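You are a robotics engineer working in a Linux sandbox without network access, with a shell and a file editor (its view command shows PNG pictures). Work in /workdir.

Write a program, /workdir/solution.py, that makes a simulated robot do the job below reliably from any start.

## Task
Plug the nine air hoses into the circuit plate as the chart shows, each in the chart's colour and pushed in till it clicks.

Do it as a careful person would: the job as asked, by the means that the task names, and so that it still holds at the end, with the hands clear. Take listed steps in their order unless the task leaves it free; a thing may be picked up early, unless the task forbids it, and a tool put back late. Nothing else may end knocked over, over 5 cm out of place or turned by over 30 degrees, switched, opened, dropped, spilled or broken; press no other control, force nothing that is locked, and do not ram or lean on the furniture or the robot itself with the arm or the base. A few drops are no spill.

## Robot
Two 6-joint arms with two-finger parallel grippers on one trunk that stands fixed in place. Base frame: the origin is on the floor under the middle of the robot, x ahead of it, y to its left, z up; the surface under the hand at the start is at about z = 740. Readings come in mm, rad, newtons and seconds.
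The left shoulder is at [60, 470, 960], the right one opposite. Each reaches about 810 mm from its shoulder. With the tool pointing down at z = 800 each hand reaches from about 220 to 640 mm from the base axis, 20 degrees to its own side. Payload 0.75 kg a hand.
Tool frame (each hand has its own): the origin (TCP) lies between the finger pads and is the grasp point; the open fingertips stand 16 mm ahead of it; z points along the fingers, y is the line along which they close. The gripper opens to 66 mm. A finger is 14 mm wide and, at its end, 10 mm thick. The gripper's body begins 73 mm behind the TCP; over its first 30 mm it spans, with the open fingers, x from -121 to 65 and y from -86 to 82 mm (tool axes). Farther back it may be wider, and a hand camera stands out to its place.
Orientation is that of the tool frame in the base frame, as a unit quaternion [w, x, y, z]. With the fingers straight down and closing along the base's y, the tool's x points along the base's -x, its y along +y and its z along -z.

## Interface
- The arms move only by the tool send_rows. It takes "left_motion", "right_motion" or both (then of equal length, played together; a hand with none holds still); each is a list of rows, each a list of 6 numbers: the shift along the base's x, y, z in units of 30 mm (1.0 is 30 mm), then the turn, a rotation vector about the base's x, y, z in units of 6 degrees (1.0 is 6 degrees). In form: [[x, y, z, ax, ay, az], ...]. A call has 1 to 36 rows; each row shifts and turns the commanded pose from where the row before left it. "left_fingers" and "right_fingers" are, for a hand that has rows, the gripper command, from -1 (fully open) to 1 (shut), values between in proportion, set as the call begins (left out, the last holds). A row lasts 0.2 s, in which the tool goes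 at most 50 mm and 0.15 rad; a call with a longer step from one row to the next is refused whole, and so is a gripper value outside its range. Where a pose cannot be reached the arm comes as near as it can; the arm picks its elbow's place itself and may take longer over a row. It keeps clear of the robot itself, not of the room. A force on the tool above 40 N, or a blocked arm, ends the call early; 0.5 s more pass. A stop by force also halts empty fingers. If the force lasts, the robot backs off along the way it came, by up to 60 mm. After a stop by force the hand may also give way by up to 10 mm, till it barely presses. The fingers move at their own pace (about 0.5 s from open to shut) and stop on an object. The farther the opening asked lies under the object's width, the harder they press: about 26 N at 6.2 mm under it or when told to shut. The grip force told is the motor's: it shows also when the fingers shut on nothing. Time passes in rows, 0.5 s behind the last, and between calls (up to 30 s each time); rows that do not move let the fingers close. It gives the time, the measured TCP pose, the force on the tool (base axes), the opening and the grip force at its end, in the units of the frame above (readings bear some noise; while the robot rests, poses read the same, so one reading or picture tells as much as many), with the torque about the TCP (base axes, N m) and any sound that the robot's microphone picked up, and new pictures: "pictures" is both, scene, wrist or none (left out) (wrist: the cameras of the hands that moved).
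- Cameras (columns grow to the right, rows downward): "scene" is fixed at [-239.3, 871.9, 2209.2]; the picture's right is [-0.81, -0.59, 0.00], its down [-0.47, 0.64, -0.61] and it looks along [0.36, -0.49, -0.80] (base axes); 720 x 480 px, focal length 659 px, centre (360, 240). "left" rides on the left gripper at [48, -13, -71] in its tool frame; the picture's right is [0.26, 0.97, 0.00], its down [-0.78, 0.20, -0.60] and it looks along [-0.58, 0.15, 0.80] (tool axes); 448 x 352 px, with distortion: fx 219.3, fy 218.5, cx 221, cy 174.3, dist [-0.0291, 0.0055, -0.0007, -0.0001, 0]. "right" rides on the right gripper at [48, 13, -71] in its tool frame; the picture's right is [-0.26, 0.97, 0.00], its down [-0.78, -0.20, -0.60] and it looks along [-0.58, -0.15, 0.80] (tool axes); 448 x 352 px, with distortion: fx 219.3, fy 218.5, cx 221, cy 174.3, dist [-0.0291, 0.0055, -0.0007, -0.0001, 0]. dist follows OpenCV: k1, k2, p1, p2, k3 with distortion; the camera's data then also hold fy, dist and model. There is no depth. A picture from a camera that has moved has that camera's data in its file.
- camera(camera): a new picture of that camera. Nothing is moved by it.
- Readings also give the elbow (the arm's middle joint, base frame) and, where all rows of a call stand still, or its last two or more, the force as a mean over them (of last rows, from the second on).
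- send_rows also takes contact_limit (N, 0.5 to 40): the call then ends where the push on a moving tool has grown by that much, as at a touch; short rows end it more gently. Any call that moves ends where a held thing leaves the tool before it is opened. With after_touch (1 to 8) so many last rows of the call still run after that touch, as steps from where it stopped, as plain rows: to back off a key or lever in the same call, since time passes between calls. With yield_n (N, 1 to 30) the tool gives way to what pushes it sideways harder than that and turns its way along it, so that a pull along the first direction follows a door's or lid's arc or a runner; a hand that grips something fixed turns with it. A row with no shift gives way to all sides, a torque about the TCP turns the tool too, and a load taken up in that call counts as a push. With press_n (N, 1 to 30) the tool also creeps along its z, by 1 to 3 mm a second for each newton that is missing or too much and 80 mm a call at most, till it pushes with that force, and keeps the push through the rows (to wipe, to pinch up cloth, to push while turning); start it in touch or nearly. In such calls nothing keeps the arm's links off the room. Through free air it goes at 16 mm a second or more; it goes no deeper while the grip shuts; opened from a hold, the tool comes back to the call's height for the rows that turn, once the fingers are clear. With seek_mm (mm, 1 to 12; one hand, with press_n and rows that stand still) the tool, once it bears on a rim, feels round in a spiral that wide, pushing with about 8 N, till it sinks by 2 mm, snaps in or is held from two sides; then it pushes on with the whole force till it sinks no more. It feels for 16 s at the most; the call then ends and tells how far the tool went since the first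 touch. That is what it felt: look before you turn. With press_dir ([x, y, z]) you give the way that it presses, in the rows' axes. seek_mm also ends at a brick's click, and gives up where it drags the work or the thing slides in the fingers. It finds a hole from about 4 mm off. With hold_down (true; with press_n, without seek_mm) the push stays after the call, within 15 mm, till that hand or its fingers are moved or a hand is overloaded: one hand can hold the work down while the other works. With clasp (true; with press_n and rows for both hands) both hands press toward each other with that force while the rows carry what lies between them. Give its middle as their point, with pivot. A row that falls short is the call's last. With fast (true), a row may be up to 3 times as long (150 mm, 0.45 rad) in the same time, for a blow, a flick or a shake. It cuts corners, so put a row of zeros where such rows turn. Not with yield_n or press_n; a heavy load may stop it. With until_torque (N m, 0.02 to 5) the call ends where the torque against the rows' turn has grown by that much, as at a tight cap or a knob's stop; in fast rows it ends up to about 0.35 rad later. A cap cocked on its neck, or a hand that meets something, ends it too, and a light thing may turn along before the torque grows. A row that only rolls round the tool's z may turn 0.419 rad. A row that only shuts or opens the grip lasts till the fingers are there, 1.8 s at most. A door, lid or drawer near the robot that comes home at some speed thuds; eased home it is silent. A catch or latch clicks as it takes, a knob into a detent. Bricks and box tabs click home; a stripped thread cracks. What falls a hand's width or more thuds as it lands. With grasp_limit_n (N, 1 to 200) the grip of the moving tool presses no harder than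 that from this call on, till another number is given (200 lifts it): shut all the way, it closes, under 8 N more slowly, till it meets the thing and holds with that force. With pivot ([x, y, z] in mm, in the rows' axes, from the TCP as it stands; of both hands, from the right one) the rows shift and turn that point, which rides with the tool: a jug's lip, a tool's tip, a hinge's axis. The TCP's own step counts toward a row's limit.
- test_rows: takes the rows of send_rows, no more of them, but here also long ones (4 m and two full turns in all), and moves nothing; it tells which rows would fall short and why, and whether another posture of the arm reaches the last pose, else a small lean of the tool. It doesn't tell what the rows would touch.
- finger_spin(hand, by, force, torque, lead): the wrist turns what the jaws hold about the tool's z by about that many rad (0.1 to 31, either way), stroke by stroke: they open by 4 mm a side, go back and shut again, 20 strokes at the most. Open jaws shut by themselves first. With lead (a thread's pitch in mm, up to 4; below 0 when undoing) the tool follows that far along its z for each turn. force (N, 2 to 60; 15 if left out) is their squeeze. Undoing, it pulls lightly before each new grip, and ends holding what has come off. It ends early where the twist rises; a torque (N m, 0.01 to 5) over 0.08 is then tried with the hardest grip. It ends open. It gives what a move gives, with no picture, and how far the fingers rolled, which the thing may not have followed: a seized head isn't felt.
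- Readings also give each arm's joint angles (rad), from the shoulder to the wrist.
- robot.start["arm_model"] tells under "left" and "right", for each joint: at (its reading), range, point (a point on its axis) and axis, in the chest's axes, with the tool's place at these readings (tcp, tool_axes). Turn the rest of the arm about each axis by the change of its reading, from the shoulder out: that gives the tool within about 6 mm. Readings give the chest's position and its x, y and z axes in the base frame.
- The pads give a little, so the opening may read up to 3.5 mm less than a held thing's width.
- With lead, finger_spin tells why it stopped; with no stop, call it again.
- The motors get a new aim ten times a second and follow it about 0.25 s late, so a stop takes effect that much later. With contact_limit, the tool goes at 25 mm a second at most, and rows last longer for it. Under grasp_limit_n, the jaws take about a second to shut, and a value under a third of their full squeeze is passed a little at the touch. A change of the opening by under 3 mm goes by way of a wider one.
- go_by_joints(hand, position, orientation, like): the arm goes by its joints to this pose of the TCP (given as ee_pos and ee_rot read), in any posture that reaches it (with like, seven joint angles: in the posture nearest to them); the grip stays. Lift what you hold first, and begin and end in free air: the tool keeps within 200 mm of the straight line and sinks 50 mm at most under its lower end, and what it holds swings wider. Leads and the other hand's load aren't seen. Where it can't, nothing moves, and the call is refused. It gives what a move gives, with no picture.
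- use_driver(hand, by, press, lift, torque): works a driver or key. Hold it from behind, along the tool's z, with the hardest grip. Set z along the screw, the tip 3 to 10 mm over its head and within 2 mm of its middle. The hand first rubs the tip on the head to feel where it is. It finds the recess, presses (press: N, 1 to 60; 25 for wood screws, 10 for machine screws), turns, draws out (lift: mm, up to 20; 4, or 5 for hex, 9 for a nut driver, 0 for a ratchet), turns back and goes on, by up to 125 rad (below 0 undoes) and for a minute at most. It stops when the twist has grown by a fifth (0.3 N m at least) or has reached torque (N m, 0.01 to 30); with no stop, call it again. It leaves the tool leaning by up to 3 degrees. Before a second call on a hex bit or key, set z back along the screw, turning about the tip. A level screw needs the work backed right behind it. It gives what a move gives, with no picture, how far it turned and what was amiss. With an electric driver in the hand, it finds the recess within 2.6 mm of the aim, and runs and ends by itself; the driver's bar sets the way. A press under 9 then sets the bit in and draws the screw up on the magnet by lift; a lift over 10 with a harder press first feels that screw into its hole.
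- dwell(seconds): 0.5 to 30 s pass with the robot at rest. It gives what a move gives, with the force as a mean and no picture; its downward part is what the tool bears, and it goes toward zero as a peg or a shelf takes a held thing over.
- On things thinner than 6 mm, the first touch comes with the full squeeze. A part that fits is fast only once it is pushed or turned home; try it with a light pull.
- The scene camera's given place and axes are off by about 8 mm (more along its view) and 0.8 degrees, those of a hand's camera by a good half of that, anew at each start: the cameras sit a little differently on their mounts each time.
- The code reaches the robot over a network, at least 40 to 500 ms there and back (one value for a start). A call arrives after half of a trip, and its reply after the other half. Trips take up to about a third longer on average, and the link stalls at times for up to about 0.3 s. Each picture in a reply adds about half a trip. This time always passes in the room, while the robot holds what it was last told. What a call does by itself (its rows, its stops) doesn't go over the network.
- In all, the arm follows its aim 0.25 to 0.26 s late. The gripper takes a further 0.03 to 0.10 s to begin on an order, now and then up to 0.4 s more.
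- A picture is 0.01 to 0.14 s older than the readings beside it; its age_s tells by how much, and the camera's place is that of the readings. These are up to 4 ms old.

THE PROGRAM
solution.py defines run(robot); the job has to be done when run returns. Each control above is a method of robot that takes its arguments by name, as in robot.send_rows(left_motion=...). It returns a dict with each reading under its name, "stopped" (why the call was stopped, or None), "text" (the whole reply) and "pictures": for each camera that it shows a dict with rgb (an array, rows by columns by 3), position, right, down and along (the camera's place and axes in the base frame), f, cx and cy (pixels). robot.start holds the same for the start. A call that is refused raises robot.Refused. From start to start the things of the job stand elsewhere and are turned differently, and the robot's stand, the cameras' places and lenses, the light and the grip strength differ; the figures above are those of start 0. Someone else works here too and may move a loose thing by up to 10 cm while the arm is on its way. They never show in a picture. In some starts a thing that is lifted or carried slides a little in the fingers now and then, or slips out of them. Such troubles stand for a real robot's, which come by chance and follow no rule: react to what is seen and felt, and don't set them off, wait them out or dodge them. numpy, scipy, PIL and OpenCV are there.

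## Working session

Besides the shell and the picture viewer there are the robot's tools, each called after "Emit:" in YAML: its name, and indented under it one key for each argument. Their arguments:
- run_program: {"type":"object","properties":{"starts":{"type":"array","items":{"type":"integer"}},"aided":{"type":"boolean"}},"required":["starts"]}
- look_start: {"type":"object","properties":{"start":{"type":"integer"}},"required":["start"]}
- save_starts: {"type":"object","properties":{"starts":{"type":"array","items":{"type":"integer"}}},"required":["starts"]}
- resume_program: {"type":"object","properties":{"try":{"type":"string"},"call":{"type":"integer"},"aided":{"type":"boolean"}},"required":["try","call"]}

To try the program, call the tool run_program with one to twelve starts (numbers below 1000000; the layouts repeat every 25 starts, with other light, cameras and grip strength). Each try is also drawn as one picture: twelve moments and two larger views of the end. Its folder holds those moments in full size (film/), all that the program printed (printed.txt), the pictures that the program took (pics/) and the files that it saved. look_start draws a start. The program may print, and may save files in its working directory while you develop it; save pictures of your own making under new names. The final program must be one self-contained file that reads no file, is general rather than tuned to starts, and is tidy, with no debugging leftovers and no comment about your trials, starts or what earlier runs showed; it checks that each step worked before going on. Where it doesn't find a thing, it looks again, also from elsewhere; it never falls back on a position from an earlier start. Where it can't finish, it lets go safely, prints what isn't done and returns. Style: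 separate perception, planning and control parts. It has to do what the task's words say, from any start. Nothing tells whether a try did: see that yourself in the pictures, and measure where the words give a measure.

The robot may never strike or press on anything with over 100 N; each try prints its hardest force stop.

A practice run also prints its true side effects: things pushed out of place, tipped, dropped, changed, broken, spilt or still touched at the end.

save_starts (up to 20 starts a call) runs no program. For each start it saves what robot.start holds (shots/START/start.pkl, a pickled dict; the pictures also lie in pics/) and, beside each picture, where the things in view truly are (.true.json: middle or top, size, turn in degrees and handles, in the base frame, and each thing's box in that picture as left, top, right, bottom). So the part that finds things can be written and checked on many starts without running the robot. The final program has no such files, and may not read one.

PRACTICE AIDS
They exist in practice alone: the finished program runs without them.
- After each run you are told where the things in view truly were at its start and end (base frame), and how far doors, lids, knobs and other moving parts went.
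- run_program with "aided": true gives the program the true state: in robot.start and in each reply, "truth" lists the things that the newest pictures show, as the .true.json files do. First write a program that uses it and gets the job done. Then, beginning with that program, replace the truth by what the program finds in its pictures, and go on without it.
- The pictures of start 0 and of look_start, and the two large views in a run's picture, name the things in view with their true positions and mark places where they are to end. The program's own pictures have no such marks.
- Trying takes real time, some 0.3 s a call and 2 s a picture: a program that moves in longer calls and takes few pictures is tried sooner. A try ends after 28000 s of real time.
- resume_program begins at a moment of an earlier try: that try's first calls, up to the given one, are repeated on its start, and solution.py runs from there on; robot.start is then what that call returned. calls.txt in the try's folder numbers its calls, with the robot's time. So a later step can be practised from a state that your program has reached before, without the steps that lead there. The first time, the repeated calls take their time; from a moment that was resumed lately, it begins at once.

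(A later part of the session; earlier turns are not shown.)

```bash
cd /workdir; cat src/e_control.py; cat src/a_geometry.py
```

```text
# =============================================================================
# Control: moving the arms and taking pictures
# =============================================================================

ROW_UNITS = np.array([30.0] * 3 + [np.radians(6.0)] * 3)
ROWS_PER_CALL = 36


def finger_command(opening):
    return float(np.clip(1 - 2 * opening / FULL_OPENING, -1, 1))


def fell_short(reply):
    return any('out of reach' in key for key in reply)


class Play:
    """Predicts where the soft joints of an arm come to rest, relative to their command."""

    def __init__(self, hand):
        self.hand = hand
        self.learnt = np.zeros((2, 6))      # for falling and for rising joints

    def lag(self, q, direction):
        """Reading minus command; `direction` runs from -1 (falling) to 1 (rising) for each joint."""
        elbow, wrist, tool = arm_frames(self.hand, q)
        outward = unit(np.r_[(wrist - SHOULDER[self.hand])[:2], 0])
        lever = 0.6 * wrist + 0.4 * tool.p
        sag = np.array([0, 3.7e-5 * (lever - SHOULDER[self.hand]) @ outward,
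                        2.7e-5 * (lever - elbow) @ outward, 0, 0, 0])
        friction = np.array([0.003, 0.004, 0.004, 0.003, 0.003, 0.002]) + 0.55 * np.abs(sag)
        rising = (direction + 1) / 2
        return sag - direction * friction + (1 - rising) * self.learnt[0] + rising * self.learnt[1]

    def observe(self, q, direction, lag):
        surprise = np.clip(lag - self.lag(q, direction), -0.01, 0.01)
        self.learnt += 0.35 * surprise * np.array([direction <= -1, direction >= 1])


class Rig:
    """The robot, moved and read in true poses."""

    def __init__(self, robot):
        self.robot = robot
        self.readings = dict(robot.start)
        self.calibration = Calibration()
        self.play = {hand: Play(hand) for hand in HANDS}
        self.command = {hand: self.read_pose(hand) for hand in HANDS}
        self.adrift = set(HANDS)        # hands whose commanded pose is only estimated
        self.openings = {hand: FULL_OPENING for hand in HANDS}
        self.sounds = ''

    # ---- readings ----

    def take_in(self, reply):
        self.readings.update(reply)
        self.sounds += ' ' + str(reply.get('heard', ''))
        return reply

    def heard(self, sound):
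        """Whether a sound has been heard since this was last asked."""
        before, self.sounds = self.sounds, self.sounds.replace(sound, '')
        return before != self.sounds

    def joints(self, hand):
        return joint_angles(self.readings, hand)

    def posture(self, hand):
        return self.joints(hand) + self.calibration.joint_errors(hand)

    def read_pose(self, hand):
        return Pose(self.readings[hand + '_ee_pos'], from_quaternion(self.readings[hand + '_ee_rot']))

    def pose(self, hand):
        return self.calibration.correction(hand, self.joints(hand)) @ self.read_pose(hand)

    def width(self, hand):
        return float(self.readings[hand + '_width'])

    def force(self, hand):
        return np.array(self.readings[hand + '_ft_force'], float)

    def look(self, hand):
        data = self.take_in(self.robot.camera(camera=hand))['pictures'][hand]
        picture = Picture(hand, data, self.joints(hand))
        picture.pose = self.calibration.camera_pose(picture)
        return picture

    # ---- motion ----

    def send(self, commands, openings=None):
        """Play equally long lists of commanded poses, one list for each hand that takes part."""
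        chains = {hand: [self.command[hand]] for hand in commands}
        for poses in zip(*commands.values()):
            steps = [chain[-1].step_to(pose) for chain, pose in zip(chains.values(), poses)]
            parts = 1 + int(max(max(norm(step[:3]) / 48, norm(step[3:]) / 0.145) for step in steps))
            for chain, step in zip(chains.values(), steps):
                chain += [chain[-1].moved(step * (k + 1) / parts) for k in range(parts)]
        fingers = {hand + '_fingers': finger_command(opening) for hand, opening in (openings or {}).items()}
        self.openings.update(openings or {})
        while True:
            rows = {hand + '_motion': [(a.step_to(b) / ROW_UNITS).tolist() for a, b in zip(chain[:ROWS_PER_CALL], chain[1:])]
                    for hand, chain in chains.items()}
            reply = self.take_in(self.robot.send_rows(pictures='none', **rows, **fingers))
            chains = {hand: chain[ROWS_PER_CALL:] or chain[-1:] for hand, chain in chains.items()}
            self.command.update({hand: chain[0] for hand, chain in chains.items()})
            if reply['stopped'] or fell_short(reply):
                self.command.update({hand: self.command_for(hand, self.joints(hand), np.zeros(6)) for hand in chains})
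                self.adrift.update(chains)
                return reply
            if max(map(len, chains.values())) == 1:
                return reply

    def command_for(self, hand, q, direction):
        """The pose to command for the joints, arriving in `direction`, to come to rest at the readings q."""
        return forward(hand, q - self.play[hand].lag(q, direction))

    def go_by_joints(self, hand, posture):
        """Go to a true posture by an absolute command, after which the commanded pose is known."""
        q = posture - self.calibration.joint_errors(hand)
        pose = self.command_for(hand, q, np.clip((q - self.joints(hand)) / 0.004, -1, 1))
        try:
            reply = self.take_in(self.robot.go_by_joints(
                hand=hand, position=pose.p.tolist(), orientation=to_quaternion(pose.R), like=np.insert(q, 2, 0).tolist()))
        except self.robot.Refused:
            return False
        if reply['stopped']:
            self.command[hand] = self.command_for(hand, self.joints(hand), np.zeros(6))
            self.adrift.add(hand)
        else:
            self.command[hand] = pose
            self.adrift.discard(hand)
        return not reply['stopped']

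    def fingers(self, hand, opening):
        self.send({hand: [self.command[hand]] * 3}, {hand: opening})

    def wait(self, seconds):
        self.take_in(self.robot.dwell(seconds=seconds))

    def progress(self, paths):
        """The share of their paths that the hands have come."""
        poses, scale = {hand: self.pose(hand) for hand in paths}, [1] * 3 + [100] * 3
        return min(np.linspace(0, 1, 51), key=lambda share: sum(
            norm(poses[hand].step_to(forward(hand, along(path, share))) * scale) for hand, path in paths.items()))

    def follow(self, paths, speed, openings=None):
        """Move along paths, each a list of true postures, at up to `speed` mm/s. Returns what went wrong, or None.

        Where rows fall short, mostly at a straight wrist, the arms go on by their joints for a stretch.
        """
        for _ in range(4):
            reply = self.stream(paths, speed, openings)
            if reply['stopped'] or not fell_short(reply):
                return reply['stopped']
            shares = np.minimum(self.progress(paths) + np.arange(0.04, 0.3, 0.02), 1)
            bent = [share for share in shares if all(abs(along(path, share)[4]) > 0.2 for path in paths.values())]
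            paths = stretches(paths, (bent or shares[-1:])[0], 1)
            if not all(self.go_by_joints(hand, path[0]) for hand, path in paths.items()):
                break
        return 'the way is out of reach'

    def stream(self, paths, speed, openings):
        """Send paths as rows that start and stop gently and allow for the joints' play."""
        grid = np.linspace(0, 1, 41)
        effort = np.zeros(len(grid) - 1)
        for hand, path in paths.items():
            qs = np.array([along(path, s) for s in grid])
            poses = [forward(hand, q) for q in qs]
            steps = np.array([a.step_to(b) for a, b in zip(poses, poses[1:])])
            effort = np.max([effort, np.linalg.norm(steps[:, :3], axis=1) / (0.2 * speed),
                             np.linalg.norm(steps[:, 3:], axis=1) / 0.11,
                             np.abs(np.diff(qs, axis=0)).max(1) / 0.2], axis=0)
        done = np.r_[0, np.cumsum(effort + 1e-6)]
        pace = np.minimum(1, np.minimum(*(np.arange(1, int(done[-1]) + 5)[::d] for d in (1, -1))) / 4)
        marks = np.interp(np.cumsum(pace) / pace.sum() * done[-1], done, grid)
        commands, directions = {}, {}
        for hand, path in paths.items():
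            errors = self.calibration.joint_errors(hand)
            qs = np.array([along(path, s) for s in np.r_[0, marks]]) - errors
            direction, commands[hand] = np.zeros(6), []
            slack = self.command_for(hand, qs[0], direction).step_to(self.command[hand])
            for before, q, share in zip(qs, qs[1:], np.linspace(1, 0, len(qs))[1:]):
                direction = np.clip(direction + (q - before) / 0.004, -1, 1)
                commands[hand].append(self.command_for(hand, q, direction).moved(slack * share ** 4))
            directions[hand] = direction
        reply = self.send(commands, openings)
        for hand in set(paths) - self.adrift:
            self.play[hand].observe(self.joints(hand), directions[hand], self.joints(hand) - self.commanded_joints(hand))
        return reply

    def joint_step(self, hand, step):
        """The joints' changes for a small step of the tool (shift and turn), and the direction of each."""
        weights = np.array([1.0] * 3 + [90.0] * 3)
        J = arm_jacobian(hand, self.joints(hand)) * weights[:, None]
        ease = np.diag([10.0, 10.0, 10.0, 25.0, 15.0, 15.0]) ** 2
        change = np.linalg.solve(J.T @ J + ease, J.T @ (step * weights))
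        moving = np.abs(change) * np.linalg.norm(J, axis=0) > 0.35
        return change * moving, np.sign(change) * moving

    def nudge(self, hand, step):
        """Make a small step, allowing for the joints' play."""
        q, play = self.joints(hand), self.play[hand]
        change, direction = self.joint_step(hand, step)
        commanded = self.commanded_joints(hand)
        slack = np.clip((q - commanded - play.lag(q, direction)) * direction, 0, None)
        commanded += change + 0.85 * direction * slack
        stride = self.command[hand].step_to(forward(hand, commanded))
        rows = 2 + int(max(norm(stride[:3]) / 8, norm(stride[3:]) / 0.06))
        reply = self.send({hand: [self.command[hand].moved(stride * (k + 1) / rows) for k in range(rows)]})
        if hand not in self.adrift:
            moved = (self.joints(hand) - q) * direction > 0.0015
            play.observe(q, direction * moved, self.joints(hand) - commanded)
        return reply

    def exert(self, hand, shift, forces):
        """Command a small shift and, on top of it, what the soft joints need to exert one force after the other."""
        q = self.joints(hand)
        change, direction = self.joint_step(hand, np.r_[shift, 0, 0, 0])
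        unloaded = q + change - self.play[hand].lag(q, direction)
        poses = [self.command[hand]]
        for force in forces:
            stride = poses[-1].step_to(forward(hand, unloaded + deflection(hand, q, force)))
            rows = 2 + int(max(norm(stride[:3]) / 8, norm(stride[3:]) / 0.06))
            poses += [poses[-1].moved(stride * (k + 1) / rows) for k in range(rows)]
        return self.send({hand: poses[1:]})

    def commanded_joints(self, hand):
        q = self.joints(hand)
        J = arm_jacobian(hand, q) * np.array([1.0] * 3 + [200.0] * 3)[:, None]
        for _ in range(3):
            gap = forward(hand, q).step_to(self.command[hand]) * ([1.0] * 3 + [200.0] * 3)
            q = q + np.linalg.solve(J.T @ J + 25 * np.eye(6), J.T @ gap)
        return q

    def settle(self, hand, goal, tolerance=1.0, tries=5):
        """Nudge the tool till it is within `tolerance` mm of `goal`; returns the distance left."""
        for _ in range(tries):
            step = self.pose(hand).step_to(goal)
            if norm(step[:3]) < tolerance and norm(step[3:]) < 0.03:
                break
            if self.nudge(hand, step)['stopped'] or -self.force(hand) @ unit(step[:3]) > 22:
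                break
        return norm(goal.p - self.pose(hand).p)

"""Plug nine air hoses into the pneumatic circuit plate.

Each hose is lifted by one plug and passed from hand to hand until both hands
hold a plug pin down. The plugs are then guided into their ports by the hand
cameras and pushed till they click. Lengths are in mm, angles in rad unless a
name says degrees, and places are in the robot's base frame.
"""
import itertools
from collections import Counter
from contextlib import contextmanager
from functools import cached_property, lru_cache

import cv2
import numpy as np
from scipy import ndimage

# =============================================================================
# The job and its parts
# =============================================================================

# The chart: colour and the two ports of every hose, in an order that leaves the hands room.
CHART = [
    ('red', 'A2', 'C1'), ('red', 'B2', 'C2'), ('red', 'V2', 'B1'), ('red', 'V4', 'A1'),
    ('yellow', 'R2', 'V12'), ('blue', 'P3', 'R1'), ('blue', 'P2', 'V1'), ('yellow', 'S2', 'V14'), ('blue', 'P1', 'S1'),
]
# The mouths of the ports in the plate's own frame.
PORTS = {
    'V1': (0, 0), 'V14': (14, 64), 'V12': (14, -64), 'V4': (42, 24), 'V2': (42, -24),
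    'P1': (-68, 42), 'P2': (-68, 0), 'P3': (-68, -42), 'S1': (-68, 133), 'S2': (-23, 133),
    'A2': (89, 175), 'A1': (89, 105), 'C1': (165, 173), 'C2': (165, 59),
    'B2': (107, 11), 'B1': (107, -59), 'R2': (38, -127), 'R1': (38, -171),
}
PORT_NAMES = list(PORTS)
PORT_COLOURS = {name: colour for colour, *ports in CHART for name in ports}
PORT_LAYOUT = np.array([PORTS[name] + (0,) for name in PORT_NAMES], float)
# Boxes in the plate's frame (x from and to, y from and to, top): one over the whole plate, and one for each part.
PLATE_OUTLINE = np.array([(-100, 185, -205, 205, 2)])
PLATE_PARTS = np.array([
    (-108, 212, -208, 208, -42), (-75, 245, -206, -188, -29), (-28, 57, -85, 85, -12), (-95, -54, -64, 64, -12), (-96, -6, 112, 199, -12),
    (61, 103, 88, 192, -12), (79, 121, -76, 28, -12), (135, 181, 41, 191, -12), (9, 83, -191, -108, -12),
    (-68, -32, 158, 194, 2), (79, 99, 130, 150, 2), (97, 117, -34, -14, 2), (148, 168, -30, 41, -12),
    (83, 145, -135, -100, -12), *((x - 8, x + 8, y - 8, y + 8, 0) for x, y in PORTS.values())])
TABLE_Z = 740.0
PORT_HEIGHT = 52.5          # of a port's mouth over the table
HOSE_LENGTH = {'red': 200.0, 'yellow': 200.0, 'blue': 250.0}
BARREL_RADIUS = 6.75
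BARREL_HALF = 13.5          # half the length of a plug's coloured barrel
PIN_LENGTH = 9.0
FERRULE_LENGTH = 8.5

# =============================================================================
# Geometry and kinematics
# =============================================================================

HANDS = ('left', 'right')
OTHER = {'left': 'right', 'right': 'left'}
SIDE = {'left': 1.0, 'right': -1.0}
UP = np.array([0.0, 0.0, 1.0])
SHOULDER = {hand: np.array([60.0, 470.0 * SIDE[hand], 960.0]) for hand in HANDS}
PLATFORM_EDGE = np.array([180.0, 0.0, 830.0])      # the front upper edge of the platform that carries the arms
UPPER_ARM = np.array([59.55, 0.0, 300.0])
FOREARM = 300.0
WRIST_TO_TCP = 199.8
JOINT_LOW = np.array([-3.054, -1.815, 0.035, -3.054, -1.833, -3.054])
JOINT_HIGH = np.array([3.054, 1.222, 3.107, 3.054, 2.199, 3.054])
JOINT_STIFFNESS = 1000 * np.array([200.0, 250.0, 230.0, 120.0, 180.0, 15.0])    # N mm per rad
FINGERS_DOWN = np.diag([-1.0, 1.0, -1.0])
FINGERTIP = 16.0            # ahead of the TCP
FINGER_HALF = 7.0           # half a fingertip's width
CAMERA_SEAT = np.array([48.0, 0.0, -71.0])      # in the tool's frame, to within its offset to one side


def norm(v):
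    return float(np.linalg.norm(v))


def unit(v):
    return np.asarray(v, float) / max(norm(v), 1e-9)


def angle_between(a, b):
    return float(np.arccos(np.clip(unit(a) @ unit(b), -1, 1)))


def heading(v):
    return float(np.arctan2(v[1], v[0]))


def perpendiculars(axis):
    first = unit(np.cross(axis, np.eye(3)[np.argmin(np.abs(axis))]))
    return first, np.cross(axis, first)


def rotation(vector):
    return cv2.Rodrigues(np.array(vector, float))[0]


def rotation_vector(R):
    sine = np.array([R[2, 1] - R[1, 2], R[0, 2] - R[2, 0], R[1, 0] - R[0, 1]]) / 2
    angle = np.arctan2(norm(sine), (np.trace(R) - 1) / 2)
    return unit(sine) * angle if angle < 3.0 else cv2.Rodrigues(R)[0].ravel()


def about_y(angle):
    c, s = np.cos(angle), np.sin(angle)
    return np.array([[c, 0, s], [0, 1.0, 0], [-s, 0, c]])


def about_z(angle):
    c, s = np.cos(angle), np.sin(angle)
    return np.array([[c, -s, 0], [s, c, 0], [0, 0, 1.0]])


def from_quaternion(q):
    q = unit(q)
    return rotation(unit(q[1:]) * 2 * np.arctan2(norm(q[1:]), q[0]))


def to_quaternion(R):
    v = rotation_vector(R)
    return [float(c) for c in np.r_[np.cos(norm(v) / 2), np.sin(norm(v) / 2) * unit(v)]]


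def leaning(azimuth, tilt):
    """Fingers pointing towards `azimuth`, `tilt` off straight down, the camera low."""
    return about_z(azimuth) @ about_y(-tilt) @ FINGERS_DOWN


class Pose:
    """A rigid frame: origin p and axes R."""

    def __init__(self, p, R):
        self.p = np.array(p, float)
        self.R = np.array(R, float)

    def __matmul__(self, other):
        return Pose(self.p + self.R @ other.p, self.R @ other.R)

    def inverse(self):
        return Pose(-self.R.T @ self.p, self.R.T)

    def to_world(self, points):
        return np.asarray(points, float) @ self.R.T + self.p

    def to_local(self, points):
        return (np.asarray(points, float) - self.p) @ self.R

    def shifted(self, shift):
        return Pose(self.p + shift, self.R)

    def moved(self, step):
        """Shifted by step[:3] and turned about its origin by step[3:]."""
        return Pose(self.p + step[:3], rotation(step[3:]) @ self.R)

    def step_to(self, other):
        return np.r_[other.p - self.p, rotation_vector(other.R @ self.R.T)]


def arm_frames(hand, q):
    """The elbow's place, the wrist's place and the tool's pose at joint angles q."""
    sign = -SIDE[hand]
    upper = about_z(sign * q[0]) @ about_y(q[1])
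    elbow = SHOULDER[hand] + upper @ UPPER_ARM
    fore = upper @ about_y(q[2])
    wrist = elbow + fore[:, 2] * FOREARM
    R = fore @ about_z(sign * q[3]) @ about_y(q[4]) @ about_z(sign * q[5])
    return elbow, wrist, Pose(wrist + R[:, 2] * WRIST_TO_TCP, R)


def forward(hand, q):
    return arm_frames(hand, q)[2]


def postures(hand, pose, margin=0.04):
    """All joint angles (elbow up) that put the tool at `pose`."""
    sign = -SIDE[hand]
    wrist = pose.p - pose.R[:, 2] * WRIST_TO_TCP - SHOULDER[hand]
    upper, offset = norm(UPPER_ARM), np.arctan2(UPPER_ARM[0], UPPER_ARM[2])
    cosine = (wrist @ wrist - upper ** 2 - FOREARM ** 2) / (2 * upper * FOREARM)
    if abs(cosine) > 1:
        return []
    bend = np.arccos(cosine)
    waist = heading(wrist)
    shoulder = (np.arctan2(norm(wrist[:2]), wrist[2]) - offset
                - np.arctan2(FOREARM * np.sin(bend), upper + FOREARM * cosine))
    M = (about_z(waist) @ about_y(shoulder + bend + offset)).T @ pose.R
    found = []
    for flip in (1, -1):
        q = np.array([sign * waist, shoulder, bend + offset,
                      sign * np.arctan2(flip * M[1, 2], flip * M[0, 2]),
                      flip * np.arccos(np.clip(M[2, 2], -1, 1)),
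                      sign * np.arctan2(flip * M[2, 1], -flip * M[2, 0])])
        if np.all(q > JOINT_LOW + margin) and np.all(q < JOINT_HIGH - margin):
            found.append(q)
    return found


def nearest_posture(hand, pose, like, margin=0.04):
    return min(postures(hand, pose, margin), key=lambda q: norm(q - like), default=None)


def derivative(function, x, steps):
    """Numerical Jacobian of a vector function."""
    value = function(x)
    return np.array([(function(x + step * e) - value) / step
                     for e, step in zip(np.eye(len(x)), np.broadcast_to(steps, len(x)))]).T


def robust_fit(errors, spread, rounds=5, prior=None):
    """The step x, expected near 0 within `spread`, that makes most of errors(x) and all of prior(x) small."""
    spread = np.array(spread, float)
    x = np.zeros(len(spread))
    for _ in range(rounds):
        error, J = errors(x), derivative(errors, x, spread * 1e-4)
        weighted = J.T / (1 + (error / 2) ** 2)
        matrix, vector = weighted @ J + np.diag(spread ** -2), weighted @ error + x / spread ** 2
        if prior:
            J = derivative(prior, x, spread * 1e-4)
            matrix, vector = matrix + J.T @ J, vector + J.T @ prior(x)
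        x -= np.linalg.solve(matrix, vector)
    return x


def arm_jacobian(hand, q):
    here = forward(hand, q)
    return derivative(lambda x: here.step_to(forward(hand, x)), q, 1e-5)


def deflection(hand, q, force):
    """How far the soft joints have to be commanded beyond q for the tool to exert a force."""
    return force @ arm_jacobian(hand, q)[:3] / JOINT_STIFFNESS


def joint_angles(reply, hand):
    return np.array(reply[hand + '_joint angles'], float)[[0, 1, 3, 4, 5, 6]]
```

```bash
cd /workdir; cat src/b_ports.py; cat dev/rec.py dev/x7.py dev/mk.sh dev/lib.py
```

```text
# =============================================================================
# Perception: pictures, ports and self-calibration
# =============================================================================

TINTS = {'red': (2, 0.60), 'yellow': (47, 0.72), 'blue': (216, 0.55)}     # hue and saturation
_TURN = np.linspace(0, 2 * np.pi, 24, endpoint=False)
CIRCLE = np.c_[np.cos(_TURN), np.sin(_TURN), np.zeros_like(_TURN)]


class Picture:
    """A hand camera's picture. `pose` is the best estimate of where it was taken."""

    def __init__(self, hand, data, joints):
        self.hand = hand
        self.joints = joints
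        self.rgb = np.asarray(data['rgb'])
        self.size = np.array(self.rgb.shape[1::-1])
        self.focal = np.array([data['f'], data.get('fy', data['f'])], float)
        self.centre = np.array([data['cx'], data['cy']], float)
        self.distortion = np.array(data.get('dist', np.zeros(5)), float)
        axes = np.array([data['right'], data['down'], data['along']], float).T
        self.reported = Pose(data['position'], rotation(rotation_vector(axes)))
        self.pose = self.reported
        self._purity = {}

    def project(self, points, pose=None):
        local = (pose or self.pose).to_local(points)
        x, y = np.moveaxis(local[..., :2] / np.maximum(local[..., 2:], 1e-3), -1, 0)
        k1, k2, p1, p2, _ = self.distortion
        r2 = np.minimum(x * x + y * y, 4.0)
        radial = 1 + k1 * r2 + k2 * r2 * r2
        bent = np.stack([x * radial + 2 * p1 * x * y + p2 * (r2 + 2 * x * x),
                         y * radial + 2 * p2 * x * y + p1 * (r2 + 2 * y * y)], -1)
        return bent * self.focal + self.centre

    def rays(self, pixels):
        """Directions through pixels, scaled to unit depth."""
        plain = (np.array(pixels, float).reshape(-1, 1, 2) - self.centre) / self.focal
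        plain = cv2.undistortPoints(plain, np.eye(3), self.distortion).reshape(-1, 2)
        return np.c_[plain, np.ones(len(plain))] @ self.pose.R.T

    def on_level(self, pixels, z):
        rays = self.rays(pixels)
        return self.pose.p + rays * ((z - self.pose.p[2]) / np.minimum(rays[:, 2:], -1e-3))

    def depth(self, points):
        return self.pose.to_local(points)[..., 2]

    def shows(self, points, border=4):
        pixels = self.project(points)
        inside = np.all((pixels > border) & (pixels < self.size - 1 - border), axis=-1)
        return inside & (self.depth(points) > 30)

    @cached_property
    def colours(self):
        """The picture with its colour cast removed; most of the room is grey."""
        image = self.rgb.astype(np.float32)
        lit = image[::4, ::4].reshape(-1, 3)
        lit = lit[(lit.mean(1) > 45) & (lit.max(1) < 245)]
        if len(lit) < 100:
            return image
        tint = lit / lit.mean(1, keepdims=True)
        spread = np.abs(tint - 1).max(1)
        grey = tint[spread <= max(0.2, np.percentile(spread, 10))]
        return image / np.median(grey, axis=0)

    @cached_property
    def brightness(self):
        return np.ascontiguousarray(self.colours[..., :2].mean(2))

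    @cached_property
    def brass(self):
        return np.clip(self.brightness - self.colours[..., 2], 0, None)

    def purity(self, colour):
        """Per pixel, how much it has of a hose's colour: about 1 on it and 0 off it."""
        if colour not in self._purity:
            hue, saturation = TINTS[colour]
            top, bottom = self.colours.max(2), self.colours.min(2)
            hues = cv2.cvtColor(self.colours / 255, cv2.COLOR_RGB2HSV)[..., 0]
            off = np.abs((hues - hue + 180) % 360 - 180)
            self._purity[colour] = np.clip((top - bottom - 5) / (top + 5) / saturation, 0, 1) * np.clip(
                (24 - off) / 10, 0, 1)
        return self._purity[colour]


def sample(image, pixels):
    """Interpolated values of an image at an array of pixels."""
    flat = np.asarray(pixels, np.float32).reshape(-1, 1, 2)
    values = cv2.remap(image, flat, None, cv2.INTER_LINEAR, borderMode=cv2.BORDER_REPLICATE)
    return values.reshape(np.shape(pixels)[:-1] + image.shape[2:])


def paint(shapes, centre, half):
    """Antialiased patch of convex shapes (pixel outlines with a value each)."""
    fine = 4
    patch = np.zeros(((2 * half + 1) * fine,) * 2, np.uint8)
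    for outline, value in shapes:
        hull = cv2.convexHull(outline.astype(np.float32))[:, 0]
        corners = np.round(((hull - centre + half + 0.5) * fine - 0.5) * 16).astype(np.int32)
        cv2.fillConvexPoly(patch, corners, value, cv2.LINE_8, 4)
    return cv2.resize(patch.astype(np.float32) / 255, (2 * half + 1,) * 2, interpolation=cv2.INTER_AREA)


def match_template(image, template, weight, centre, radius):
    """Best weighted correlation within `radius` pixels of `centre`: pixel and score."""
    side = template.shape[0] + 2 * radius
    window = cv2.getRectSubPix(image, (side, side), (float(centre[0]), float(centre[1])))
    weight = weight / weight.sum()
    template = cv2.GaussianBlur(template, (0, 0), 0.8)
    template = template - (template * weight).sum()
    template /= np.sqrt((template * template * weight).sum()) + 1e-6

    def correlate(values, kernel):
        return cv2.matchTemplate(values, kernel.astype(np.float32), cv2.TM_CCORR)

    variance = correlate(window * window, weight) - correlate(window, weight) ** 2
    score = correlate(window, template * weight) / np.sqrt(np.maximum(variance, 0) + 9)
    row, column = np.unravel_index(score.argmax(), score.shape)
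    if not (0 < row < 2 * radius and 0 < column < 2 * radius):
        return np.array(centre), 0.0
    offset = [0.5 * (a - c) / (a - 2 * b + c - 1e-9)
              for a, b, c in (score[row, column - 1:column + 2], score[row - 1:row + 2, column])]
    return centre + np.array([column, row]) + offset - radius, float(score[row, column])


def find_port(picture, place, tolerance):
    """The pixel of the empty port expected within `tolerance` mm of `place`, or None."""
    sight = picture.pose.p - place
    if not picture.shows(place) or norm(sight) > 420 or unit(sight)[2] < 0.2:
        return None

    def ring(radius, height=0.0):
        return picture.project(place + radius * CIRCLE + height * UP)

    centre = picture.project(place)
    body = np.vstack([ring(8), ring(8, -6.5)])
    half = int(np.abs(body - centre).max() * 1.3 + 3)
    if half > 70:
        return None
    radius = int(tolerance * picture.focal[0] / picture.depth(place) + 2)
    collar, collar_score = match_template(
        picture.brass, paint([(body, 200), (ring(8), 255), (ring(3.9, 0.3), 0)], centre, half),
        paint([(np.vstack([ring(10.5, 1.5), ring(10.5, -8)]), 255)], centre, half), centre, radius)
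    if collar_score < 0.72:
        return None
    hole, hole_score = match_template(
        picture.brightness, paint([(ring(8), 255), (ring(3.2, 0.3), 0)], centre, half),
        paint([(ring(6), 255)], centre, half), collar, 3)
    return hole if hole_score > 0.6 and norm(hole - collar) < 1.8 else None


def guess_plate_poses(picture, port_z):
    """Likely poses of the plate, best first, from the brass spots in one picture."""
    mask = (picture.brass > np.maximum(14, 0.2 * picture.brightness)).astype(np.uint8)
    mask = cv2.morphologyEx(mask, cv2.MORPH_CLOSE, np.ones((3, 3), np.uint8))
    _, _, stats, centres = cv2.connectedComponentsWithStats(mask)
    if len(centres) < 5:
        return []
    spots = picture.on_level(centres[1:], port_z - 2)
    depth = picture.depth(spots)
    area = stats[1:, cv2.CC_STAT_AREA] * (depth / picture.focal[0]) ** 2
    keep = (area > 70) & (area < 600) & (depth < 450)
    spots, pixels = spots[keep], centres[1:][keep]
    guesses = {}
    for spot, port, yaw in itertools.product(spots, PORT_LAYOUT, np.radians(np.arange(-16, 17, 4))):
        plate = Pose(spot - about_z(yaw) @ port, about_z(yaw))
        gaps = np.linalg.norm(plate.to_world(PORT_LAYOUT)[:, None] - spots, axis=2)
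        close = np.flatnonzero(gaps.min(1) < 14)
        if len(close) >= 5:
            guesses[tuple(close), tuple(gaps.argmin(1)[close])] = plate
    poses = []
    for ports, matches in sorted(guesses, key=lambda pairs: -len(pairs[0]))[:8]:
        plate, layout = guesses[ports, matches], PORT_LAYOUT[list(ports)] - 2 * UP
        step = robust_fit(lambda x: (picture.project(plate.moved(x).to_world(layout))
                                     - pixels[list(matches)]).ravel() / 2, [25] * 3 + [0.1] * 3)
        poses.append(plate.moved(step))
    return poses


def find_ports(picture, plate, tolerance, skip=()):
    """Pixels of the empty ports, by their index in the layout."""
    pixels = {index: find_port(picture, place, tolerance)
              for index, place in enumerate(plate.to_world(PORT_LAYOUT)) if PORT_NAMES[index] not in skip}
    return {index: pixel for index, pixel in pixels.items() if pixel is not None}


class Calibration:
    """Estimates the plate's pose, the joints' zero errors and the cameras' seats from the ports."""

    ARM = {'left': 4, 'right': 16}      # where an arm's 6 joint and 6 seat values begin
    ARM_SPREAD = [0.012, 0.012, 0.012, 0.04, 0.03, 0.04, 3.0, 3.0, 5.0, 0.007, 0.007, 0.007]
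    SPREAD = np.array([300.0, 300.0, 1.0, 0.2] + ARM_SPREAD * 2)
    MEAN = np.r_[400.0, -80.0, TABLE_Z + PORT_HEIGHT, np.zeros(25)]
    VIEW_NOISE = np.array([0.5] * 3 + [0.002] * 3)
    PIXEL_NOISE = 0.35

    def __init__(self):
        self.values = self.MEAN.copy()
        self.sightings = []
        self.terms = []

    def plate(self, values=None):
        values = self.values if values is None else values
        return Pose(values[:3], about_z(values[3]))

    def port(self, name):
        return self.plate().to_world(PORT_LAYOUT[PORT_NAMES.index(name)])

    def joint_errors(self, hand):
        return self.values[self.ARM[hand]:][:6]

    def correction(self, hand, joints, values=None):
        """The rigid motion from where the readings put the hand to where it is."""
        errors = (self.values if values is None else values)[self.ARM[hand]:][:6]
        return forward(hand, joints + errors) @ forward(hand, joints).inverse()

    def camera_pose(self, picture, values=None):
        values = self.values if values is None else values
        seat = values[self.ARM[picture.hand] + 6:][:6]
        return (self.correction(picture.hand, picture.joints, values) @ picture.reported
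                @ Pose(seat[:3], rotation(seat[3:])))

    def search(self, picture):
        """Learn from a picture without knowing where the plate is. True if it was found."""
        picture.pose = self.camera_pose(picture)
        options = [find_ports(picture, plate, 5) for plate in guess_plate_poses(picture, self.values[2])]
        found = max(options, key=len, default={})
        if len(found) < 6:
            return False
        self.sightings.append((picture, found))
        self.refit()
        return True

    def learn(self, picture, tolerance=5, skip=()):
        """Learn from the ports that a picture shows near their expected places."""
        picture.pose = self.camera_pose(picture)
        found = find_ports(picture, self.plate(), tolerance, skip)
        if len(found) >= 2:
            self.sightings.append((picture, found))
            self.terms.append(self._linearise(picture, found))
            self._solve()
            picture.pose = self.camera_pose(picture)
        return found

    def port_as_seen(self, picture, name, skip=()):
        """A port's place in the frame of one picture, and whether the picture shows the port empty."""
        found = find_ports(picture, self.plate(), 3, skip)
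        if not found:
            return self.port(name), False
        places, seen = self.plate().to_world(PORT_LAYOUT[list(found)]), np.array(list(found.values()))
        step = robust_fit(lambda x: (picture.project(places, picture.pose.moved(x)) - seen).ravel() / self.PIXEL_NOISE,
                          self.VIEW_NOISE * 1.5, 3)
        place = picture.pose.to_world(picture.pose.moved(step).to_local(self.port(name)))
        return place, PORT_NAMES.index(name) in found

    def refit(self):
        for _ in range(4):
            self.terms = [self._linearise(*sighting) for sighting in self.sightings]
            self._solve()

    def _linearise(self, picture, found):
        layout, seen = PORT_LAYOUT[list(found)], np.array(list(found.values())).ravel()

        def pixels(x):
            camera = self.camera_pose(picture, x[:-6]).moved(x[-6:])
            return picture.project(self.plate(x).to_world(layout), camera).ravel()

        x = np.r_[self.values, np.zeros(6)]
        slopes = derivative(pixels, x, 1e-5)
        J, view = slopes[:, :-6], slopes[:, -6:] * self.VIEW_NOISE
        error = seen - pixels(x)
        loose = view * 100
        stray = error - loose @ np.linalg.solve(loose.T @ loose + np.eye(6), loose.T @ error)
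        noise = self.PIXEL_NOISE ** 2 + np.maximum(np.abs(stray) - 0.5, 0) ** 2 * 4
        weight = np.linalg.inv(view @ view.T + np.diag(noise))
        return J.T @ weight @ J, J.T @ weight @ (error + J @ self.values)

    def _solve(self):
        matrix = np.diag(self.SPREAD ** -2) + sum(term[0] for term in self.terms)
        vector = self.MEAN * self.SPREAD ** -2 + sum(term[1] for term in self.terms)
        self.values = np.linalg.solve(matrix, vector)


# ---------------- development only ----------------
import pickle, traceback, time, copy
np.set_printoptions(precision=2, suppress=True, linewidth=200)
D=np.radians
class Rec:
    def __init__(s,robot): s.r=robot; s.start=robot.start; s.Refused=robot.Refused; s.n=0; s.f=open('log.txt','w'); s.pics=open('pics.seq','wb'); s.moves=[]; s.t0=time.time(); s.last=dict(robot.start)
    def __getattr__(s,name):
        def call(**k):
            o=getattr(s.r,name)(**k); s.n+=1; s.last.update(o)
            ex={a:b for a,b in o.items() if a not in('stopped','text','t','pictures','truth','chest position','chest axes','stops so far') and not a.startswith(('left_','right_')) and 'joints allow' not in a}
            if name=='camera': s.f.write(f'{s.n} camera {k}\n')
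            else:
                hs=[h for h in HANDS if h+'_motion' in k or k.get('hand')==h]
                s.f.write(f"{s.n} {name} t={o.get('t')} "+' '.join(f"{h} n={len(k.get(h+'_motion',[]))} p={o[h+'_ee_pos']} F={o[h+'_ft_force']} w={o[h+'_width']}" for h in hs)+f" {({a:b for a,b in k.items() if not a.endswith('motion') and a!='pictures'}) or ''} {(o.get('stopped') or '')[:110]} {({a:b for a,b in ex.items() if not a.startswith('stopped')}) or ''}\n")
            s.f.flush(); return o
        return call
def note(*a):
    REC.f.write('   # '+' '.join(str(x.round(2) if isinstance(x,np.ndarray) else round(x,2) if isinstance(x,float) else x) for x in a)+'\n'); REC.f.flush()
_look=Rig.look
def _look2(self,hand):
    p=_look(self,hand); pickle.dump(plain((REC.n,p,{h:self.pose(h) for h in HANDS})),REC.pics); REC.pics.flush(); return p
Rig.look=_look2
_send=Rig.send
def _send2(self,commands,*a,**k):
    o=_send(self,commands,*a,**k)
    for h in commands: REC.moves.append((REC.n,h,commands[h][-1],{x:y for x,y in o.items() if x.startswith(h) or x=='stopped'},k))
    return o
Rig.send=_send2
def plain(o):
    if isinstance(o,Picture): return {'__cls':'Picture',**{k:plain(v) for k,v in o.__dict__.items() if k not in('colours','brightness','brass','_purity')},'_purity':{}}
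    if type(o).__name__ in globals() and hasattr(o,'__dict__') and not isinstance(o,(Rec,np.ndarray)): return {'__cls':type(o).__name__,**{k:plain(v) for k,v in o.__dict__.items() if k not in('robot','rig')}}
    if isinstance(o,dict): return {k:plain(v) for k,v in o.items()}
    if isinstance(o,(list,tuple)): return type(o)(plain(v) for v in o)
    return o
def unplain(o):
    if isinstance(o,dict):
        d={k:unplain(v) for k,v in o.items() if k!='__cls'}
        if '__cls' not in o: return d
        x=object.__new__(globals()[o['__cls']]); x.__dict__.update(d); return x
    if isinstance(o,(list,tuple)): return type(o)(unplain(v) for v in o)
    return o
def checkpoint(rig,name,**extra):
    note('CHECKPOINT',name,REC.n); pickle.dump(plain(dict(rig=rig,**extra)),open(f'cp_{name}.pkl','wb'))
def restore(path):
    d=unplain(pickle.load(open('/workdir/runs/'+path,'rb'))); d['rig'].robot=REC; return d
def harness(fn,robot):
    global REC
    REC=Rec(robot)
    try: fn(REC)
    except Exception: note(traceback.format_exc()); __import__("builtins").print(traceback.format_exc()[-600:])
    finally:
        pickle.dump(plain(REC.moves),open('moves.pkl','wb')); note('real',time.time()-REC.t0)
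E6=np.array([1,1,1,57,57,57])
def P(pl): return f'{pl.centre.round(1)} ax{pl.axis.round(2)*1} q{pl.quality:.2f} ang {np.degrees(np.arctan2(pl.axis[0],pl.axis[2])):.1f}'
def _wrap(cls,name,after=None):
    f=getattr(cls,name)
    def g(self,*a,**k):
        note('>>',name,*[x for x in a if isinstance(x,(str,tuple))]); r=f(self,*a,**k)
        if after: after(self,a,r)
        return r
    setattr(cls,name,g)
for _n in ('survey','pick','hand_over','let_go','pass_on','bring_first','bring_second','plug_in','regroup','retrieve','review','begin','check_ports','lift'): _wrap(Skills,_n)
_wrap(Skills,'close',lambda s,a,r: note('expected',P(a[1].carried(s.rig.pose(a[0]).inverse())),'got',P(s.grips[a[0]])))
_wrap(Skills,'find_hose',lambda s,a,r: r[1][1] and note('PICK',r[1][0],P(r[1][1][0]),r[1][1][1],np.degrees(grip_angle(r[1][1][2])),r[1][1][0].doubtful))
_wrap(Skills,'find_pinch',lambda s,a,r: note('PINCH',r))
_wrap(Skills,'pull_clear')
_wrap(Rig,'settle',lambda s,a,r: note('left',s.pose(a[0]).step_to(a[1])*E6))
def save(job,name):
    sk=job.skills; checkpoint(sk.rig,name,state={k:v for k,v in sk.__dict__.items() if k not in('rig','random')},roles=job.roles)
def reload(robot,path):
    d=restore(path); job=Job(robot); job.skills.rig=d['rig']; job.skills.__dict__.update(d['state']); job.roles=d['roles'];  return job
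class Enough(Exception): pass
_step=Job.step
def _step2(self):
    save(self,str(REC.n)); _step(self)
Job.step=_step2
_print=print; _count=[0]
def print(*a):
    note('TROUBLE' if 'Setback' in a[0] else 'PRINT',*a); _print(REC.n,a[0][:80]); _count[0]+='Setback' in a[0]
    if _count[0]>MAXT: raise Enough()
def go(robot):
    try:
        if RESUME:
            job=reload(robot,RESUME); job.prepare=lambda: None
            if ONE: job.connect(job.skills.colour,job.skills.ports); save(job,str(REC.n)); return
        else: job=Job(robot)
        job.run(); save(job,str(REC.n))
    except Enough: pass
def run(robot): harness(go,robot)
#!/bin/bash
cd /workdir; (cat src/[a-z]_*.py dev/rec.py dev/$1.py; echo "RESUME=None;ONE=False;MAXT=12"; echo "$2") > solution.py; python3 -m py_compile solution.py
import glob,pickle,sys,time,os
for _f in sorted(glob.glob('/workdir/src/[a-z]_*.py')): exec(compile(open(_f).read(),_f,'exec'))
np.set_printoptions(precision=2, suppress=True, linewidth=200)
def pics_of(path):
    L=pickle.load(open(path,'rb')); V=[]
    for i,o in enumerate(L):
        for h in HANDS:
            if h in o.get('pictures',{}) and h+'_ee_pos' in o:
                p=Picture(h,o['pictures'][h],joint_angles(o,h)); p.i=i; p.o=o; V.append(p)
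    return V
sys.path.insert(0,"/workdir/dev"); from mont import mont
def drawplug(im,p,plug,col=(0,255,0),S=1):
    pts,_=outline(p,plug); f=lambda P: np.round(((np.clip(p.project(P),-2000,2000)+.5)*S-.5)*8).astype(np.int32)
    cv2.polylines(im,[f(pts)],True,col,1,cv2.LINE_AA,3); cv2.polylines(im,[f(plug.point(np.array([BARREL_HALF,BARREL_HALF+PIN_LENGTH])))],False,col,1,cv2.LINE_AA,3)
def big(p,S=1): return cv2.resize(p.rgb[...,::-1].copy(),None,fx=S,fy=S,interpolation=cv2.INTER_CUBIC)
def crop(p,plugs,P=None,half=50,S=4):
    im=big(p,S)
    for pl,c in zip(plugs,[(0,255,0),(255,0,255),(255,255,0),(255,255,255)]*9): drawplug(im,p,pl,c,S)
    uv=(p.project(plugs[0].centre if P is None else P)+.5)*S
    return cv2.getRectSubPix(im,(2*half*S,)*2,(float(round(uv[0]))+.5,float(round(uv[1]))+.5))
exec(open('/workdir/dev/rec.py').read().replace('Rig.look=_look2','').replace('Rig.send=_send2',''))
def load(run):
    if os.path.exists(f'/workdir/runs/{run}/pics.pkl'): return {n:(p,T) for n,p,T in unplain(pickle.load(open(f'/workdir/runs/{run}/pics.pkl','rb')))}
    f=open(f'/workdir/runs/{run}/pics.seq','rb'); out={}
    try:
        while True:
            n,p,T=unplain(pickle.load(f)); out[n]=(p,T)
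    except EOFError: return out
def moves(run): return unplain(pickle.load(open(f'/workdir/runs/{run}/moves.pkl','rb')))
```

```bash
cd /workdir; grep -n -A8 "def grasp_target" dev/src_027/d_plan.py; ls runs | tail -30; cat dev/ed.py; cat dev/v2.py; cat dev/lg.sh; free -m; df -h /workdir | tail -1
```

```text
446:def grasp_target(plug, grip):
447-    """What to aim the grip at: a hanging hose curves from the plug's tail towards the upright."""
448-    if not by_the_neck(grip):
449-        return plug
450-    axis = unit(plug.axis - UP)
451-    return Plug(plug.tail + (BARREL_HALF + FERRULE_LENGTH) * axis, axis)
452-
453-
454-def stand_off(pose, stage):
021_start59
022_start50
023_start51
023_start52
023_start55
023_start57
023_start58
023_start59
023_start60
023_start68
023_start73
023_start75
024_start76
024_start77
024_start79
025_start76
025_start77
025_start79
026_start77
027_start77
027_start78
027_start80
027_start81
027_start82
027_start83
027_start84
027_start86
027_start87
027_start93
028_start87
def sub(path,old,new,count=1):
    path='/workdir/src/'+path if '/' not in path else path
    s=open(path).read(); assert old in s,(path,old); open(path,'w').write(s.replace(old,new) if count==0 else s.replace(old,new,count))
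def between(path,a,b,new):
    path='/workdir/src/'+path if '/' not in path else path
    s=open(path).read(); i=s.index(a); j=s.index(b,i) if b else len(s); open(path,'w').write(s[:i]+new+s[j:])
C,D_,E_,F='c_plugs.py','d_plan.py','e_control.py','f_job.py'
exec(open('/workdir/dev/lib.py').read())
run=sys.argv[1]; P=load(run); ns=[int(a) for a in sys.argv[2:]]
mont([big(P[n][0]) for n in ns],'v/m.png',3,1,True,[str(n) for n in ns])
#!/bin/bash
# brief log
grep -E "${2:-TROUBLE|SEATED|Traceback|Error|stopped|reach|heard.: .(pop|thud)|real}" /workdir/runs/$1/log.txt | cut -c1-${3:-170}
               total        used        free      shared  buff/cache   available
Mem:            3987         359        3011          13         850        3627
Swap:              0           0           0
/dev/vda        252G  7.5G   74G  10% /
```

```bash
cd /workdir; cut -c1-220 runs/028_start87/log.txt | grep -E "#" | head -120
```

```text
   # >> begin blue ('P2', 'V1')
   # CHECKPOINT 0 0
   # >> bring_first right ('V1', 'P2')
   # >> plug_in
   # held [-2.8  1.2  8.8] ax[0.88 0.02 0.48] q0.77 ang 61.2 port True [-0.09 -0.24 -0.11]
   # above [-0.41  1.14  3.56] for [-0.5  0.   0. ]
   # landing [-1.59  0.95 -1.53]
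   # push 5 [-1.41  1.19 -4.12]
   # push 8 [-1.08  0.98 -5.39]
   # push 11 [-0.75  1.   -6.17]
   # push 13 [-0.67  0.65 -9.41]
   # SEATED V1 right 0 [-1.59  0.95 -1.53] [-0.73  0.59 -9.41]
   # >> let_go right
   # way back [array([ 0.,  0., 50.]), array([-53.,   7.,  88.])]
   # CHECKPOINT 15 15
   # >> check_ports
   # checked R1 False
   # checked V4 True
   # checked C2 True
   # checked V2 True
   # checked A2 True
   # checked A1 True
   # checked V1 False
   # checked B1 True
   # checked C1 True
   # checked V12 True
   # checked B2 True
   # checked P3 True
   # checked R2 True
   # unchecked set()
   # >> lift left
   # CHECKPOINT 19 19
   # >> hand_over
   # hanging [319.9  44.8 977.3] ax[-0.06  0.21 -0.98] q0.90 ang -176.4
   # hanging [316.7  53.6 975.6] ax[-0.03 -0.02 -1.  ] q1.00 ang -178.2
   # hanging [316.3  53.7 976.1] ax[-0.02  0.01 -1.  ] q0.94 ang -178.7
   # >> settle right
   # left [-0.55  0.05 -0.5  -0.25  0.22 -0.06]
   # >> close right
   # expected [2.4 0.  9.9] ax[0.81 0.   0.59] q0.94 ang 54.1 got [1.6 0.2 9.4] ax[0.78 0.01 0.62] q0.77 ang 51.7
   # CHECKPOINT 32 32
   # >> bring_first right ('V1', 'P2')
   # >> plug_in
   # held [1.4 0.6 9.7] ax[0.78 0.01 0.62] q0.88 ang 51.5 port True [-0.16 -0.18 -0.09]
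   # above [-1.66 -0.16  1.85] for [-0.5 -0.   0. ]
   # landing [ 0.26  0.45 -1.47]
   # push 5 [ 0.46 -0.11 -3.81]
   # push 8 [ 0.81 -0.12 -5.64]
   # push 11 [ 0.76 -0.2  -9.79]
   # SEATED V1 right 0 [ 0.26  0.45 -1.47] [ 0.78  0.07 -9.79]
   # >> let_go right
   # way back [array([-44.,  16.,  37.])]
   # CHECKPOINT 46 46
   # >> bring_second left P2
   # >> plug_in
   # held [ 0.4  0.8 15.4] ax[ 0.85 -0.03  0.53] q0.60 ang 57.8 port True [ 0.58  0.29 -0.26]
   # above [-1.06  0.74  4.32] for [-0.5  0.   0. ]
   # landing [-1.03  0.09 -1.25]
   # push 5 [ 0.23  0.69 -4.16]
   # push 8 [ 0.22  0.42 -7.49]
   # push 11 [ 0.37 -0.04 -9.26]
   # SEATED P2 left 0 [-1.03  0.09 -1.25] [ 0.08  0.36 -9.26]
   # >> let_go left
   # way back [array([-5., 51., 32.])]
   # >> begin blue ('P3', 'R1')
   # CHECKPOINT 59 59
   # >> retrieve
   # loose [ 345.9 -225.5  755.8] ax[ 0.03 -0.37 -0.93] q0.83 ang 177.9 False False
   # cost 63.04
   # loose [ 340.5 -227.1  764.7] ax[0.57 0.72 0.39] q0.96 ang 55.6 False False
   # cost 21.35
   # retrieve [ 340.5 -227.1  764.7] ax[0.57 0.72 0.39] q0.96 ang 55.6 right [ 0.   0.  10.7] ax[0.95 0.   0.32] q0.00 ang 71.2 [0.56 0.4  2.52 2.57 0.54 0.26]
   # refit [ 342.9 -227.3  764.1] ax[0.71 0.62 0.33] q0.98 ang 65.4
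   # refit [ 343.5 -226.8  763.9] ax[0.79 0.58 0.19] q1.00 ang 76.3
   # >> settle right
   # left [-1.59  0.71 -1.74 -0.    0.21 -0.09]
   # >> close right
   # expected [-1.7 -6.1 11.8] ax[ 0.95 -0.01  0.33] q1.00 ang 70.9 got [-2.7  0.4 12.6] ax[0.95 0.02 0.32] q0.92 ang 71.5
   # CHECKPOINT 81 81
   # >> check_ports
   # checked C2 True
   # checked V4 True
   # checked V2 True
   # checked A1 True
   # checked V1 True
   # checked B1 True
   # checked P3 True
   # checked P2 True
   # checked V12 True
   # checked R2 True
   # unchecked {'C1', 'A2', 'B2'}
   # CHECKPOINT 84 84
   # >> hand_over
   # >> settle left
   # left [-0.08  0.45 -0.04 -0.07 -0.22  0.16]
   # >> close left
   # TROUBLE Setback: the fingers have missed the plug
   # >> regroup
   # way back [array([-1., 12., 49.]), array([-4., 48., 75.])]
   # CHECKPOINT 97 97
   # >> hand_over
   # >> settle left
   # left [ 0.15  1.05 -0.55  0.2   0.03 -0.25]
   # >> close left
   # TROUBLE Setback: the fingers have missed the plug
   # >> regroup
   # way back [array([ 5., 11., 49.]), array([20., 44., 75.])]
   # CHECKPOINT 109 109
   # >> hand_over
   # >> settle left
   # left [-0.15  0.8   0.04 -0.09 -0.32 -0.21]
   # >> close left
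   # TROUBLE Setback: the fingers have missed the plug
   # >> regroup
   # way back [array([ 2., 12., 49.]), array([ 8., 48., 75.])]
   # CHECKPOINT 121 121
   # >> hand_over
   # >> settle left
   # left [-0.27 -0.63  0.77 -0.03 -0.13 -0.04]
   # >> close left
```

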